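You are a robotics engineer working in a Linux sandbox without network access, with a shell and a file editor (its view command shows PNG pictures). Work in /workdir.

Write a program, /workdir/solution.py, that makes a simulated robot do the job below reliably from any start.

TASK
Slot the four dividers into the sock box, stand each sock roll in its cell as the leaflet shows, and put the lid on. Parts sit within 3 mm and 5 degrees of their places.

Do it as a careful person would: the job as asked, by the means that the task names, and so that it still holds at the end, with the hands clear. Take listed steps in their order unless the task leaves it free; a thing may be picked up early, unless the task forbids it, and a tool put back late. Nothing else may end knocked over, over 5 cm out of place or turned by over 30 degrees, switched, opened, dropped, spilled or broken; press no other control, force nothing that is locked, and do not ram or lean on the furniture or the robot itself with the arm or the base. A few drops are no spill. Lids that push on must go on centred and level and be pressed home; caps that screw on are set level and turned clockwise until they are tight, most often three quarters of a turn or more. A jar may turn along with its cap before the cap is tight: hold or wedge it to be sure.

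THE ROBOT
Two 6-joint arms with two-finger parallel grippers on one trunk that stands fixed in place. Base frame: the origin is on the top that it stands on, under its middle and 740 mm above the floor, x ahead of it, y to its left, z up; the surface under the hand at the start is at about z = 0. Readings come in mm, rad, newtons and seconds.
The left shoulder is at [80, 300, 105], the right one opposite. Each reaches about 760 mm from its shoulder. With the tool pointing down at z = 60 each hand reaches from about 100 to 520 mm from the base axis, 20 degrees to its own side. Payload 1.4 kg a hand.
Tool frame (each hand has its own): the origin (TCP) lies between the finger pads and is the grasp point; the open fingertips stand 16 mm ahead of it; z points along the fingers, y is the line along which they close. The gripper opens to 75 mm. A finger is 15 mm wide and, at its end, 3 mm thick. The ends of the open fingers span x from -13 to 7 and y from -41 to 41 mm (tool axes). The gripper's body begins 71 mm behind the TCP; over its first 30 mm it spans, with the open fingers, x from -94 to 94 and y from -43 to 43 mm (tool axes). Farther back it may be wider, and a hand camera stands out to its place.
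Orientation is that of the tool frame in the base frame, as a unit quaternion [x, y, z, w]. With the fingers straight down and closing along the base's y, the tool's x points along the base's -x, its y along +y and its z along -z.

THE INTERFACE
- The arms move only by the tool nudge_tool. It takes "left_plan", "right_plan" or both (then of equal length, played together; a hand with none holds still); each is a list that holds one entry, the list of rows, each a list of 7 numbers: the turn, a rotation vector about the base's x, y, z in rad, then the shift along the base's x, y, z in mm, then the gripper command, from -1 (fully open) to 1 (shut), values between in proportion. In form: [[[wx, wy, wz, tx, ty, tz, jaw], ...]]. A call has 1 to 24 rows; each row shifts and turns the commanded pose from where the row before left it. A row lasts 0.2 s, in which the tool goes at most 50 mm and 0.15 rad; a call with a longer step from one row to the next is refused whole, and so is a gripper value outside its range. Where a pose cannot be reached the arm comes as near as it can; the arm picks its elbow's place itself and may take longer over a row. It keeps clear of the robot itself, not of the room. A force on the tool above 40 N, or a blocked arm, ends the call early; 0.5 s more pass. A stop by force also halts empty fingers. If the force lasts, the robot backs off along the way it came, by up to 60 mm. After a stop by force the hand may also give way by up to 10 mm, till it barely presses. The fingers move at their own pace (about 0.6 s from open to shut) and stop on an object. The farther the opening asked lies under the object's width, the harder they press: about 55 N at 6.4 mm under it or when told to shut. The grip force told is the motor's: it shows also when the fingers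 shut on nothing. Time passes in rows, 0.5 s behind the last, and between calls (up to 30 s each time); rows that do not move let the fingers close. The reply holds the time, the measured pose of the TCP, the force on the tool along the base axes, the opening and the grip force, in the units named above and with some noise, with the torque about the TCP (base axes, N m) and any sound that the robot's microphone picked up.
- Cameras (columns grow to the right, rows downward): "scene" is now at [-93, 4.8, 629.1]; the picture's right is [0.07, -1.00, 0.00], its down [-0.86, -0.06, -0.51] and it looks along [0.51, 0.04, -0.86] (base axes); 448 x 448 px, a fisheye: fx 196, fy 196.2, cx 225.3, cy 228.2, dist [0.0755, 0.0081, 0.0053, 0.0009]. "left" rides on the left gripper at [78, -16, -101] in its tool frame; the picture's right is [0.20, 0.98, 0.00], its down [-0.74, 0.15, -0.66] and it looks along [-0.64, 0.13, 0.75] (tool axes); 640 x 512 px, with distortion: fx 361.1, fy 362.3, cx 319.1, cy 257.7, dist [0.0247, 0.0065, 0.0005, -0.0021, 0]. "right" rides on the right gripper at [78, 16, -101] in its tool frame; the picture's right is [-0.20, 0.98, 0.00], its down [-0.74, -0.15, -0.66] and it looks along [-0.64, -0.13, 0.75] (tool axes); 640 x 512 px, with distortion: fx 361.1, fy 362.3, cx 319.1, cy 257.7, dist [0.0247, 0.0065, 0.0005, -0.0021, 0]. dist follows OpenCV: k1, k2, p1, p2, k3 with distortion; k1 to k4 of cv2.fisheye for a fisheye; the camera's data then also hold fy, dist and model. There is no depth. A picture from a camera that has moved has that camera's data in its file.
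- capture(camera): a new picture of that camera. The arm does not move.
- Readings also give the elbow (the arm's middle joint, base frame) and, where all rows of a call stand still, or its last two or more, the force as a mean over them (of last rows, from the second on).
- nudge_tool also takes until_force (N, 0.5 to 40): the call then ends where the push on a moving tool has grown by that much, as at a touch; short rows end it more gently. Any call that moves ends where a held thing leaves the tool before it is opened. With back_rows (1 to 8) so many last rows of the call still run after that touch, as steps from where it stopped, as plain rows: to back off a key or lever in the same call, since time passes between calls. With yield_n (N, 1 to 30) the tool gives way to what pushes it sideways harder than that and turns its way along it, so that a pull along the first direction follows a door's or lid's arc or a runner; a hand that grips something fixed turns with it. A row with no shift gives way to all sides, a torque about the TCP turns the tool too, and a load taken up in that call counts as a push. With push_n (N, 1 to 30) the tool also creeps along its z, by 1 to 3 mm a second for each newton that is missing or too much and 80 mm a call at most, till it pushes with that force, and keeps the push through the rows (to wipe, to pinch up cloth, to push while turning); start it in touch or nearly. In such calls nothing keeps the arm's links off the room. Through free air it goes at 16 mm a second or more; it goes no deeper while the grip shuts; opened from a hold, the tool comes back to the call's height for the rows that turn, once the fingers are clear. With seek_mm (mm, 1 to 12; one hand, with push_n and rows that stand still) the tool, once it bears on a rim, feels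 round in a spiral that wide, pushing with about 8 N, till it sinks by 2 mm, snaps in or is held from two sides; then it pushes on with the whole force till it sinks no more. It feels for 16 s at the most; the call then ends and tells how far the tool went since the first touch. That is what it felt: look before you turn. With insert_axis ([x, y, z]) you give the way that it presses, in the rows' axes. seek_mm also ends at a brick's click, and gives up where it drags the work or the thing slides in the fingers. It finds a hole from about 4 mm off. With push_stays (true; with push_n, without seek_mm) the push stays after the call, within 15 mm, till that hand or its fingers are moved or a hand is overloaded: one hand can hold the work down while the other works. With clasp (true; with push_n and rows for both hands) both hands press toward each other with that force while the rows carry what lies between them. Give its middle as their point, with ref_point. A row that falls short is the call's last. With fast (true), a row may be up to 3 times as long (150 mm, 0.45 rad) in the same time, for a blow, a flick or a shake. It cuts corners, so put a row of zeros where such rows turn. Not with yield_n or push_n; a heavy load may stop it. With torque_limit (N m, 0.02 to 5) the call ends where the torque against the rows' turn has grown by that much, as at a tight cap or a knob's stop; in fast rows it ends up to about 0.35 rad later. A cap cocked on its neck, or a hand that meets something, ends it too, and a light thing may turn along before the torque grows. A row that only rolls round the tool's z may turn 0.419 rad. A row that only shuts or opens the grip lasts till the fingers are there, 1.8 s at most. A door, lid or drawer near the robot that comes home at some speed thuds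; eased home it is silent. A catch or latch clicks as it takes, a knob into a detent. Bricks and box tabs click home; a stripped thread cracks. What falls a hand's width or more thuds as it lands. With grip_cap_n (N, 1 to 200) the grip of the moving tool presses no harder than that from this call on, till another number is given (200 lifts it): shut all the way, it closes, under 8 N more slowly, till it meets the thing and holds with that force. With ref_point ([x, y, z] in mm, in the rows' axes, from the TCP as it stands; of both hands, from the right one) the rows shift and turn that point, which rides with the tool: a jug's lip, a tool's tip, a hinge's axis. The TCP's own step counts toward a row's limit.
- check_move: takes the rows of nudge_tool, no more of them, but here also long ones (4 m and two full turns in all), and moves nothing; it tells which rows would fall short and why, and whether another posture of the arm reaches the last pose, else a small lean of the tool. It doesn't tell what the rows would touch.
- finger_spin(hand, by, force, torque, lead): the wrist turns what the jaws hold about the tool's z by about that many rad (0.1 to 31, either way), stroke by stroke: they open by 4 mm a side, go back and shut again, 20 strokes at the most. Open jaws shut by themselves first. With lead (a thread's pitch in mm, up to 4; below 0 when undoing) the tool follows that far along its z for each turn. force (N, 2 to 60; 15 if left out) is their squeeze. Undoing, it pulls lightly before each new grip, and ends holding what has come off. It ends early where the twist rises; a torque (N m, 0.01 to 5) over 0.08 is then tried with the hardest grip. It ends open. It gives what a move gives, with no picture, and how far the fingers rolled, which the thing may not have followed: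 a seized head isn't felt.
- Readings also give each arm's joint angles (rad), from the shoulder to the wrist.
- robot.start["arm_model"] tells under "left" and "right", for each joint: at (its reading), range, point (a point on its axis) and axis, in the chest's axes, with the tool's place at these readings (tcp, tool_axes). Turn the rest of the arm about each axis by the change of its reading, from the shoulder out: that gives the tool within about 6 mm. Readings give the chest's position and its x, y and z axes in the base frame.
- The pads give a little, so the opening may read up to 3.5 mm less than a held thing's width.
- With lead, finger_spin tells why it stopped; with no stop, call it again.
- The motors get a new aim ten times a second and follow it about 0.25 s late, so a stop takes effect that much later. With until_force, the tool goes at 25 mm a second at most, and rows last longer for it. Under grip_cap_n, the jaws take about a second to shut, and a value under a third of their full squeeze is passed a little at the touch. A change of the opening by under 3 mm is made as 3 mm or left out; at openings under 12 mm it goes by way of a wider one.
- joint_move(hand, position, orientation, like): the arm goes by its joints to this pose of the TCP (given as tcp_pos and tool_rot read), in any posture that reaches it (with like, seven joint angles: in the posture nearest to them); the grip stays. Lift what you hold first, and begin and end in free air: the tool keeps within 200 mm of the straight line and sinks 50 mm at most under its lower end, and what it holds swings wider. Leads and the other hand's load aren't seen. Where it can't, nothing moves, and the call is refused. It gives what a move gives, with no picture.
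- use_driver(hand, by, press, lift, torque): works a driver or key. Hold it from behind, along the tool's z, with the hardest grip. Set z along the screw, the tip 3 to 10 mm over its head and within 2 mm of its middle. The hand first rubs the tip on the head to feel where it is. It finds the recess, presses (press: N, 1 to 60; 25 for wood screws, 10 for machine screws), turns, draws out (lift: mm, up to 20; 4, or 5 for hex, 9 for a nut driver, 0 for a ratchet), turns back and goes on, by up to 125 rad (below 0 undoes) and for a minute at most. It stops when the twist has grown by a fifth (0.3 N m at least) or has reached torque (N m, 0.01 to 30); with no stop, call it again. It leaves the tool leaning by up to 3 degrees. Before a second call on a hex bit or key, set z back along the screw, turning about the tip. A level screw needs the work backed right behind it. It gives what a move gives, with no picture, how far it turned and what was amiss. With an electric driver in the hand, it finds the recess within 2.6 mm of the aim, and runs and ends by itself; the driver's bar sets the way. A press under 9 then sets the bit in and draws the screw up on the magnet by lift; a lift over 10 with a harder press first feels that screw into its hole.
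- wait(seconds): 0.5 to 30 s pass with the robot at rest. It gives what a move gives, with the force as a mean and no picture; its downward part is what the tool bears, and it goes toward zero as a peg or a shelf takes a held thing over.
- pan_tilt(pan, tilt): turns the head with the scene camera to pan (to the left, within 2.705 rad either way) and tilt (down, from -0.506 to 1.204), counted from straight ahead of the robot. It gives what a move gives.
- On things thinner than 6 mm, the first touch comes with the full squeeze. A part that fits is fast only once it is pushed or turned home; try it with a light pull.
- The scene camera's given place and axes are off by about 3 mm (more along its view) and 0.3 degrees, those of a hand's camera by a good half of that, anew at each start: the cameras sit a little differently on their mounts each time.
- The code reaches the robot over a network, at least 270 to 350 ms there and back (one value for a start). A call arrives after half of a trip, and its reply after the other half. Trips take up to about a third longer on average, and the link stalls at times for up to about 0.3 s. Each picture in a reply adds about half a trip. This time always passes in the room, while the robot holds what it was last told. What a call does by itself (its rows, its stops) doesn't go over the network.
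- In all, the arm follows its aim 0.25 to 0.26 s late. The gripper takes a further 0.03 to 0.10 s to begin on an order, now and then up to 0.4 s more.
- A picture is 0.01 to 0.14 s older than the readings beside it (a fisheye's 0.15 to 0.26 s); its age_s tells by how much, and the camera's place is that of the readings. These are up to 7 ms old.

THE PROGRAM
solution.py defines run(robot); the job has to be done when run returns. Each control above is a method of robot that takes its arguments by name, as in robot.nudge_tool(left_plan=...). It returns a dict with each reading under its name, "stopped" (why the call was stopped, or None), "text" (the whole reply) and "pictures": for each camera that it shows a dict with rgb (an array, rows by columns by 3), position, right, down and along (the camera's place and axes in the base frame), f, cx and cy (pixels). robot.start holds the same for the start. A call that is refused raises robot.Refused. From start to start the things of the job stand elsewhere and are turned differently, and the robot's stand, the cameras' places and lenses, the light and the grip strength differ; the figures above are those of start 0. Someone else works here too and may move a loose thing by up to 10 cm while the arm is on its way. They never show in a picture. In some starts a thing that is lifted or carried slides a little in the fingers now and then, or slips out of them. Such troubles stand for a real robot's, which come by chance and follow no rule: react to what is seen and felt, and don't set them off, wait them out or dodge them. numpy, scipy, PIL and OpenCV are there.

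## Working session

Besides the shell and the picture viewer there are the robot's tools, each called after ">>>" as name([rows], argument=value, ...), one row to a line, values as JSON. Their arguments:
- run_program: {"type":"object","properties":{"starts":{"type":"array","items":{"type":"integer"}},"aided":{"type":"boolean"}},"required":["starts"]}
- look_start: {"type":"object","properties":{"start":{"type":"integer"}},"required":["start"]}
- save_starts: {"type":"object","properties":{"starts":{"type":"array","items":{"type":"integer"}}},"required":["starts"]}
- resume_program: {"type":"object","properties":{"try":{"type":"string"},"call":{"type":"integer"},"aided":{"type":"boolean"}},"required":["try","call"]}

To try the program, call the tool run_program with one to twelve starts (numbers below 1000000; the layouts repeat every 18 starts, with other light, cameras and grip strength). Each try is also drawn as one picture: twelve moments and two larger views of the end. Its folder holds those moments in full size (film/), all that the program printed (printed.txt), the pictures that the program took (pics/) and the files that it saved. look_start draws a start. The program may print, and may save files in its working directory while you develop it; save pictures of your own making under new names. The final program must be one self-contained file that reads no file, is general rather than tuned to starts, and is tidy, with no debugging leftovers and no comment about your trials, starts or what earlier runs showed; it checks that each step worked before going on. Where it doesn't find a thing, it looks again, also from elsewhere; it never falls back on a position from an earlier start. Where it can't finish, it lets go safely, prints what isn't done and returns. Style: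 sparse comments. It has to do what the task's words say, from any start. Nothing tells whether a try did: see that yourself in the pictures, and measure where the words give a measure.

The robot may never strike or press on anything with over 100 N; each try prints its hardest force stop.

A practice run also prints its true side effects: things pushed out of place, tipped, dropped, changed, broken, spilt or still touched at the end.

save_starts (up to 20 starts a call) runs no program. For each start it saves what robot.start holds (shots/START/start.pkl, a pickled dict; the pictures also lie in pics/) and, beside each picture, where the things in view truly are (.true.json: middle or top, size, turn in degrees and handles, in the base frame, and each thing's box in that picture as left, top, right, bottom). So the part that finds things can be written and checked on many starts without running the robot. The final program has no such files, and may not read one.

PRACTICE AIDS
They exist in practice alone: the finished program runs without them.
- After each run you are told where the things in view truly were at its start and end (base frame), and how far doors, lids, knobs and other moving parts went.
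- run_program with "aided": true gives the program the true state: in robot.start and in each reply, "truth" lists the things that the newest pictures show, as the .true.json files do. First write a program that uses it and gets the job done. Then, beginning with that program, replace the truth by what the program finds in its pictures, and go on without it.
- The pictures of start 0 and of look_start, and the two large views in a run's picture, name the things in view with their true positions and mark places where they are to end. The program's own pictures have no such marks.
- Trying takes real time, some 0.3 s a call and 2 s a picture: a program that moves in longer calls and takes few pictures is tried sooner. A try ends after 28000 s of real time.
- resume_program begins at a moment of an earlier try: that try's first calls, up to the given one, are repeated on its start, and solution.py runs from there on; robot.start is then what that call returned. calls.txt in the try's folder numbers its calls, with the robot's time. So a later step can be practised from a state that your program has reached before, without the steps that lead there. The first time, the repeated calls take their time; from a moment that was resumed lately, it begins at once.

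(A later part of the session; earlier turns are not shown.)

>>> run_program(starts=[160,161,162,163,165,166], aided=true)

```text
start 160: the program ran to its end; ended at 707 s after 285 calls; force stops 3, the hardest at 58 N; side effects: none; picture: runs/051_start160/film.png
truly, at the start (base frame, mm): long divider middle [532.0, 444.0, 32.0], turned -135.0 degrees; short divider middle [484.0, 492.0, 32.0], turned -135.0 degrees; long divider middle [613.0, 428.0, 24.0], turned -119.0 degrees; short divider middle [508.0, 468.0, 32.0], turned -135.0 degrees; black sock roll middle [108.0, 87.0, 32.0], turned -92.0 degrees; grey sock roll middle [-61.0, -71.0, 32.0], turned -18.0 degrees; white sock roll middle [288.0, -30.0, 32.0], turned 155.0 degrees; blue sock roll middle [364.0, -90.0, 32.0], turned -143.0 degrees; green sock roll middle [221.0, -79.0, 32.0], turned 65.0 degrees; teal sock roll middle [201.0, -198.0, 32.0], turned 18.0 degrees; red sock roll middle [565.0, 136.0, 32.0], turned -159.0 degrees; yellow sock roll middle [20.0, 169.0, 32.0], turned 74.0 degrees; pink sock roll middle [123.0, -160.0, 32.0], turned 179.0 degrees; sock box lid middle [783.0, 250.0, 18.0], turned -20.0 degrees; leaflet middle [498.0, -181.0, 133.0], turned -134.0 degrees; sock box middle [357.0, 180.0, 40.0], turned -135.0 degrees
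truly, at the end (base frame, mm): long divider middle [521.0, 440.0, 48.0], turned -134.0 degrees; short divider middle [484.0, 492.0, 32.0], turned -135.0 degrees; long divider middle [724.0, 535.0, 2.0], turned -135.0 degrees; short divider middle [508.0, 468.0, 32.0], turned -135.0 degrees; black sock roll middle [108.0, 87.0, 32.0], turned -92.0 degrees; grey sock roll middle [-61.0, -71.0, 32.0], turned -18.0 degrees; white sock roll middle [288.0, -30.0, 32.0], turned 155.0 degrees; blue sock roll middle [364.0, -90.0, 32.0], turned -143.0 degrees; green sock roll middle [221.0, -79.0, 32.0], turned 65.0 degrees; teal sock roll middle [201.0, -198.0, 32.0], turned 18.0 degrees; red sock roll middle [831.0, 202.0, 32.0], turned -27.0 degrees; yellow sock roll middle [20.0, 169.0, 32.0], turned 74.0 degrees; pink sock roll middle [123.0, -160.0, 32.0], turned 179.0 degrees; sock box lid middle [935.0, 324.0, 18.0], turned -29.0 degrees
Setback: forced drop
Setback: the long divider has fallen and is not seen
Setback: the long divider has fallen and is not seen
Setback: the box is not where it was
Setback: the long divider does not go into its place
Setback: left arm stopped: stopped in row 7 (left hand): the force on the tool passed its limit at 50 N (the readings are from after the stop); the commanded pose is now the measured one
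Setback: left arm stopped: stopped in row 8 (left hand): the force on the tool passed its limit at 53 N (the readings are from after the stop); the commanded pose is now the measured one
Setback: left arm stopped: stopped in row 7 (left hand): the force on the tool passed its limit at 58 N (the readings are from after the stop); the commanded pose is now the measured one
GIVEN UP 0
checked 0 calls 285

start 161: the program ran to its end; ended at 637 s after 270 calls; force stops 0; side effects: none; picture: runs/051_start161/film.png
truly, at the start (base frame, mm): long divider middle [262.0, 580.0, 32.0], turned -90.0 degrees; short divider middle [194.0, 590.0, 32.0], turned -90.0 degrees; long divider middle [327.0, 594.0, 24.0], turned -91.0 degrees; short divider middle [228.0, 590.0, 32.0], turned -90.0 degrees; black sock roll middle [296.0, -39.0, 32.0], turned -79.0 degrees; grey sock roll middle [218.0, -90.0, 32.0], turned 119.0 degrees; white sock roll middle [502.0, 199.0, 32.0], turned -99.0 degrees; blue sock roll middle [370.0, -199.0, 32.0], turned -148.0 degrees; green sock roll middle [493.0, -82.0, 32.0], turned -79.0 degrees; teal sock roll middle [267.0, 93.0, 32.0], turned 153.0 degrees; red sock roll middle [385.0, 24.0, 32.0], turned -103.0 degrees; yellow sock roll middle [145.0, 239.0, 32.0], turned 23.0 degrees; pink sock roll middle [80.0, 97.0, 32.0], turned -115.0 degrees; sock box lid middle [490.0, 688.0, 18.0], turned -83.0 degrees; sock box middle [325.0, 280.0, 40.0], turned -90.0 degrees; leaflet middle [667.0, 194.0, 133.0], turned -92.0 degrees
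truly, at the end (base frame, mm): long divider middle [420.0, 101.0, 61.0], turned -72.0 degrees; short divider middle [194.0, 590.0, 32.0], turned -90.0 degrees; long divider middle [337.0, 556.0, 2.0], turned -92.0 degrees; short divider middle [230.0, 590.0, 32.0], turned -90.0 degrees; black sock roll middle [296.0, -39.0, 32.0], turned -79.0 degrees; grey sock roll middle [218.0, -90.0, 32.0], turned 119.0 degrees; white sock roll middle [502.0, 199.0, 32.0], turned -99.0 degrees; blue sock roll middle [370.0, -199.0, 32.0], turned -148.0 degrees; green sock roll middle [493.0, -82.0, 32.0], turned -79.0 degrees; teal sock roll middle [267.0, 93.0, 32.0], turned 153.0 degrees; red sock roll middle [385.0, 24.0, 32.0], turned -103.0 degrees; yellow sock roll middle [145.0, 239.0, 32.0], turned 23.0 degrees; pink sock roll middle [80.0, 97.0, 32.0], turned -115.0 degrees; sock box lid middle [490.0, 688.0, 18.0], turned -83.0 degrees
Setback: forced drop
Setback: left arm stopped: stopped in row 9 (left hand): the held thing left the tool; the commanded pose is now the measured one
Setback: the long divider does not lie as it seemed
Setback: the long divider is not in the fingers
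Setback: the long divider is not in the fingers
Setback: the long divider is not in the fingers
Setback: the long divider is not in the fingers
Setback: no free way for the right arm
GIVEN UP 0
checked 0 calls 270

start 162: the program ran to its end; ended at 1125 s after 508 calls; force stops 0; side effects: none; picture: runs/051_start162/film.png
truly, at the start (base frame, mm): long divider middle [343.0, 561.0, 24.0], turned -97.0 degrees; short divider middle [194.0, 590.0, 32.0], turned -90.0 degrees; long divider middle [308.0, 587.0, 32.0], turned -90.0 degrees; short divider middle [228.0, 590.0, 32.0], turned -90.0 degrees; black sock roll middle [381.0, -106.0, 32.0], turned 164.0 degrees; grey sock roll middle [108.0, -95.0, 32.0], turned -12.0 degrees; white sock roll middle [511.0, 271.0, 32.0], turned 48.0 degrees; blue sock roll middle [340.0, 82.0, 32.0], turned 107.0 degrees; green sock roll middle [481.0, 101.0, 32.0], turned -173.0 degrees; teal sock roll middle [128.0, 141.0, 32.0], turned 153.0 degrees; red sock roll middle [331.0, -13.0, 32.0], turned 38.0 degrees; yellow sock roll middle [529.0, -90.0, 32.0], turned 135.0 degrees; pink sock roll middle [442.0, -182.0, 32.0], turned -91.0 degrees; sock box lid middle [552.0, 682.0, 18.0], turned -12.0 degrees; sock box middle [325.0, 280.0, 40.0], turned -90.0 degrees; leaflet middle [670.0, 206.0, 133.0], turned -92.0 degrees
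truly, at the end (base frame, mm): long divider middle [288.0, 280.0, 30.0], turned 90.0 degrees; short divider middle [325.0, 236.0, 30.0], turned 0.0 degrees; long divider middle [362.0, 280.0, 30.0], turned -90.0 degrees; short divider middle [326.0, 324.0, 30.0], turned 180.0 degrees; black sock roll middle [381.0, -106.0, 32.0], turned 164.0 degrees; grey sock roll middle [108.0, -95.0, 32.0], turned -12.0 degrees; white sock roll middle [511.0, 271.0, 32.0], turned 48.0 degrees; blue sock roll middle [340.0, 82.0, 32.0], turned 107.0 degrees; green sock roll middle [481.0, 101.0, 32.0], turned -173.0 degrees; teal sock roll middle [128.0, 141.0, 32.0], turned 153.0 degrees; red sock roll middle [331.0, -13.0, 32.0], turned 38.0 degrees; yellow sock roll middle [529.0, -90.0, 32.0], turned 135.0 degrees; pink sock roll middle [442.0, -182.0, 32.0], turned -91.0 degrees; sock box lid middle [552.0, 682.0, 18.0], turned -12.0 degrees
Setback: forced drop
Setback: the long divider is not where it was
Setback: the long divider is not in the fingers
Setback: the long divider does not lie as it seemed
Setback: forced drop
Setback: the short divider is not in the fingers
checked 4 calls 508

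start 163: the program ran to its end; ended at 1305 s after 591 calls; force stops 0; side effects: none; picture: runs/051_start163/film.png
truly, at the start (base frame, mm): long divider middle [324.0, 433.0, 24.0], turned -89.0 degrees; short divider middle [194.0, 390.0, 32.0], turned -90.0 degrees; long divider middle [296.0, 390.0, 32.0], turned -90.0 degrees; short divider middle [228.0, 390.0, 32.0], turned -90.0 degrees; black sock roll middle [116.0, -93.0, 32.0], turned 47.0 degrees; grey sock roll middle [119.0, 73.0, 32.0], turned 40.0 degrees; white sock roll middle [563.0, -268.0, 32.0], turned 83.0 degrees; blue sock roll middle [194.0, -439.0, 32.0], turned -82.0 degrees; green sock roll middle [276.0, -404.0, 32.0], turned 30.0 degrees; teal sock roll middle [507.0, 100.0, 32.0], turned 170.0 degrees; red sock roll middle [455.0, -216.0, 32.0], turned -162.0 degrees; yellow sock roll middle [357.0, -210.0, 32.0], turned 72.0 degrees; pink sock roll middle [349.0, -117.0, 32.0], turned -59.0 degrees; sock box lid middle [481.0, 429.0, 18.0], turned -91.0 degrees; sock box middle [325.0, 80.0, 40.0], turned -90.0 degrees; leaflet middle [678.0, 22.0, 133.0], turned -90.0 degrees
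truly, at the end (base frame, mm): long divider middle [284.0, 77.0, 30.0], turned -82.0 degrees; short divider middle [315.0, 126.0, 30.0], turned -172.0 degrees; long divider middle [357.0, 87.0, 30.0], turned 98.0 degrees; short divider middle [327.0, 39.0, 30.0], turned 8.0 degrees; black sock roll middle [116.0, -93.0, 32.0], turned 47.0 degrees; grey sock roll middle [119.0, 73.0, 32.0], turned 40.0 degrees; white sock roll middle [563.0, -268.0, 32.0], turned 83.0 degrees; blue sock roll middle [194.0, -439.0, 32.0], turned -82.0 degrees; green sock roll middle [276.0, -404.0, 32.0], turned 30.0 degrees; teal sock roll middle [507.0, 100.0, 32.0], turned 170.0 degrees; red sock roll middle [455.0, -216.0, 32.0], turned -162.0 degrees; yellow sock roll middle [357.0, -210.0, 32.0], turned 72.0 degrees; pink sock roll middle [349.0, -117.0, 32.0], turned -59.0 degrees; sock box lid middle [488.0, 430.0, 18.0], turned -92.0 degrees
Setback: forced drop
Setback: the long divider is not in the fingers
Setback: the long divider is not where it was
Setback: the long divider is not in the fingers
Setback: the box is not where it was
Setback: forced drop
checked 4 calls 591

start 165: the program ran to its end; ended at 814 s after 349 calls; force stops 7, the hardest at 49 N; side effects: none; picture: runs/051_start165/film.png
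truly, at the start (base frame, mm): long divider middle [169.0, 473.0, 24.0], turned -90.0 degrees; short divider middle [194.0, 490.0, 32.0], turned -90.0 degrees; long divider middle [347.0, 468.0, 24.0], turned -99.0 degrees; short divider middle [228.0, 490.0, 32.0], turned -90.0 degrees; black sock roll middle [142.0, -233.0, 32.0], turned 60.0 degrees; grey sock roll middle [340.0, -40.0, 32.0], turned -101.0 degrees; white sock roll middle [313.0, -194.0, 32.0], turned 42.0 degrees; blue sock roll middle [100.0, -55.0, 32.0], turned 4.0 degrees; green sock roll middle [467.0, -193.0, 32.0], turned 29.0 degrees; teal sock roll middle [432.0, -93.0, 32.0], turned 108.0 degrees; red sock roll middle [275.0, -359.0, 32.0], turned -62.0 degrees; yellow sock roll middle [143.0, 26.0, 32.0], turned -142.0 degrees; pink sock roll middle [249.0, -66.0, 32.0], turned 58.0 degrees; sock box lid middle [568.0, 528.0, 18.0], turned -112.0 degrees; sock box middle [325.0, 180.0, 40.0], turned -90.0 degrees; leaflet middle [659.0, 101.0, 133.0], turned -89.0 degrees
truly, at the end (base frame, mm): long divider middle [289.0, 177.0, 30.0], turned 93.0 degrees; short divider middle [152.0, 481.0, 2.0], turned 90.0 degrees; long divider middle [362.0, 183.0, 30.0], turned 93.0 degrees; short divider middle [228.0, 490.0, 32.0], turned -90.0 degrees; black sock roll middle [142.0, -233.0, 32.0], turned 60.0 degrees; grey sock roll middle [340.0, -40.0, 32.0], turned -101.0 degrees; white sock roll middle [313.0, -194.0, 32.0], turned 42.0 degrees; blue sock roll middle [100.0, -55.0, 32.0], turned 4.0 degrees; green sock roll middle [467.0, -193.0, 32.0], turned 29.0 degrees; teal sock roll middle [432.0, -93.0, 32.0], turned 108.0 degrees; red sock roll middle [275.0, -359.0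, 32.0], turned -62.0 degrees; yellow sock roll middle [143.0, 26.0, 32.0], turned -142.0 degrees; pink sock roll middle [249.0, -66.0, 32.0], turned 58.0 degrees; sock box lid middle [569.0, 528.0, 18.0], turned -111.0 degrees
Setback: forced drop
Setback: forced drop
Setback: no free way for the right arm
Setback: left arm stopped: stopped in row 6 (left hand): the force on the tool passed its limit at 49 N (the readings are from after the stop); the commanded pose is now the measured one
Setback: left arm stopped: stopped in row 8 (left hand): the force on the tool passed its limit at 46 N (the readings are from after the stop); the commanded pose is now the measured one
Setback: left arm stopped: stopped in row 9 (left hand): the force on the tool passed its limit at 49 N (the readings are from after the stop); the commanded pose is now the measured one
Setback: left arm stopped: stopped in row 11 (left hand): the force on the tool passed its limit at 45 N (the readings are from after the stop); the commanded pose is now the measured one
Setback: left arm stopped: stopped in row 10 (left hand): the force on the tool passed its limit at 46 N (the readings are from after the stop); the commanded pose is now the measured one
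Setback: left arm stopped: stopped in row 10 (left hand): the force on the tool passed its limit at 47 N (the readings are from after the stop); the commanded pose is now the measured one
GIVEN UP 2
checked 2 calls 349

start 166: the program ran to its end; ended at 507 s after 201 calls; force stops 0; side effects: none; picture: runs/051_start166/film.png
truly, at the start (base frame, mm): long divider middle [351.0, 619.0, 24.0], turned -94.0 degrees; short divider middle [194.0, 590.0, 32.0], turned -90.0 degrees; long divider middle [316.0, 610.0, 24.0], turned -88.0 degrees; short divider middle [228.0, 590.0, 32.0], turned -90.0 degrees; black sock roll middle [95.0, -62.0, 32.0], turned 21.0 degrees; grey sock roll middle [527.0, -201.0, 32.0], turned 95.0 degrees; white sock roll middle [313.0, -228.0, 32.0], turned 100.0 degrees; blue sock roll middle [132.0, 126.0, 32.0], turned -169.0 degrees; green sock roll middle [363.0, 11.0, 32.0], turned 179.0 degrees; teal sock roll middle [526.0, -89.0, 32.0], turned 45.0 degrees; red sock roll middle [494.0, 232.0, 32.0], turned -177.0 degrees; yellow sock roll middle [199.0, -17.0, 32.0], turned -94.0 degrees; pink sock roll middle [290.0, 53.0, 32.0], turned -39.0 degrees; sock box lid middle [550.0, 676.0, 18.0], turned -71.0 degrees; sock box middle [325.0, 280.0, 40.0], turned -90.0 degrees; leaflet middle [654.0, 217.0, 133.0], turned -88.0 degrees
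truly, at the end (base frame, mm): long divider middle [335.0, 615.0, 24.0], turned -93.0 degrees; short divider middle [194.0, 590.0, 32.0], turned -90.0 degrees; long divider middle [331.0, 610.0, 24.0], turned -93.0 degrees; short divider middle [228.0, 590.0, 32.0], turned -90.0 degrees; black sock roll middle [95.0, -62.0, 32.0], turned 21.0 degrees; grey sock roll middle [527.0, -201.0, 32.0], turned 95.0 degrees; white sock roll middle [313.0, -228.0, 32.0], turned 100.0 degrees; blue sock roll middle [132.0, 126.0, 32.0], turned -169.0 degrees; green sock roll middle [363.0, 11.0, 32.0], turned 179.0 degrees; teal sock roll middle [526.0, -89.0, 32.0], turned 45.0 degrees; red sock roll middle [494.0, 232.0, 32.0], turned -177.0 degrees; yellow sock roll middle [199.0, -17.0, 32.0], turned -94.0 degrees; pink sock roll middle [290.0, 53.0, 32.0], turned -39.0 degrees; sock box lid middle [550.0, 676.0, 18.0], turned -71.0 degrees
Setback: forced drop
Setback: the long divider does not lie as it seemed
Setback: the long divider is not in the fingers
Setback: the long divider does not lie as it seemed
Setback: the long divider is not in the fingers
Setback: the long divider is not in the fingers
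Setback: the long divider is not in the fingers
Setback: the long divider is not in the fingers
GIVEN UP 0
checked 0 calls 201
```

```bash
cd /workdir && ls && wc src/*.py && cat dev/opt.txt && cp -r src old/src_051 && grep -h "DROP\|TRACE\|TROUBLE" runs/051_start160/log.txt | cut -c1-250
```

```text
__pycache__
dev
mk.sh
old
pics
runs
shots
solution.py
src
start0
  167   772  5787 src/a_geom.py
  333  2431 18514 src/b_arm.py
  159  1231  8356 src/c_view.py
  330  2700 18357 src/d_find.py
   78   444  3035 src/e_things.py
  718  4729 38534 src/f_job.py
   16    95   763 src/z_run.py
 1801 12402 93346 total
dict(steps=[0,1,2,3], drops=[0,2], rows=(8,36))
DROP 39 long divider slot:1461 w 0.0 step 34 [484.8 179.6 194.1]
TROUBLE 39 Trouble('forced drop') attempt:1769/assemble:1738/slot:1461/show_end:1450/travel:1121/travel:449/follow:370
TRACE 50 long divider from [484.9 179.6   0. ] 26 to [484.9 179.6  24. ] yaw 26.3 tilt 0.0 true [([520.0, 307.0, 53.0], -156.0, 98), ([620.0, 423.0, 2.0], -135.0, 90)] cpu 8.5
TROUBLE 50 Trouble('the long divider has fallen and is not seen') attempt:1769/assemble:1731/trace:1702
TRACE 61 long divider from [484.9 179.6   0. ] 26 to [484.9 179.6  24. ] yaw 26.3 tilt 0.0 true [([520.0, 307.0, 53.0], -156.0, 98), ([620.0, 423.0, 2.0], -135.0, 90)] cpu 8.6
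TROUBLE 61 Trouble('the long divider has fallen and is not seen') attempt:1769/assemble:1731/trace:1702
TRACE 72 long divider from [484.9 179.6   0. ] 26 to [513.8 313.2  63.3] yaw 24.4 tilt 92.1 true [([520.0, 307.0, 53.0], -156.0, 98), ([620.0, 423.0, 2.0], -135.0, 90)] cpu 8.4
TROUBLE 77 Trouble('the box is not where it was') attempt:1769/assemble:1735/stand_up:1545/calibrate:1245/view:1236/look:1192
TRACE 94 long divider from [525.2 289.6  64.2] 24 to [540.  310.6  46.8] yaw 24.4 tilt 98.2 true [([520.0, 307.0, 53.0], -156.0, 98), ([620.0, 423.0, 2.0], -135.0, 90)] cpu 8.6
TROUBLE 240 Trouble('the long divider does not go into its place') attempt:1769/assemble:1744
TROUBLE 247 Trouble('left arm stopped: stopped in row 7 (left hand): the force on the tool passed its limit at 50 N (the readings are from after the stop); the commanded pose is now the measured one') attempt:1767/recover:1758/carry:1386/follow:370/s
TROUBLE 255 Trouble('left arm stopped: stopped in row 8 (left hand): the force on the tool passed its limit at 53 N (the readings are from after the stop); the commanded pose is now the measured one') attempt:1767/recover:1758/carry:1386/follow:370/s
TROUBLE 263 Trouble('left arm stopped: stopped in row 7 (left hand): the force on the tool passed its limit at 58 N (the readings are from after the stop); the commanded pose is now the measured one') attempt:1767/recover:1758/carry:1386/follow:370/s
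```

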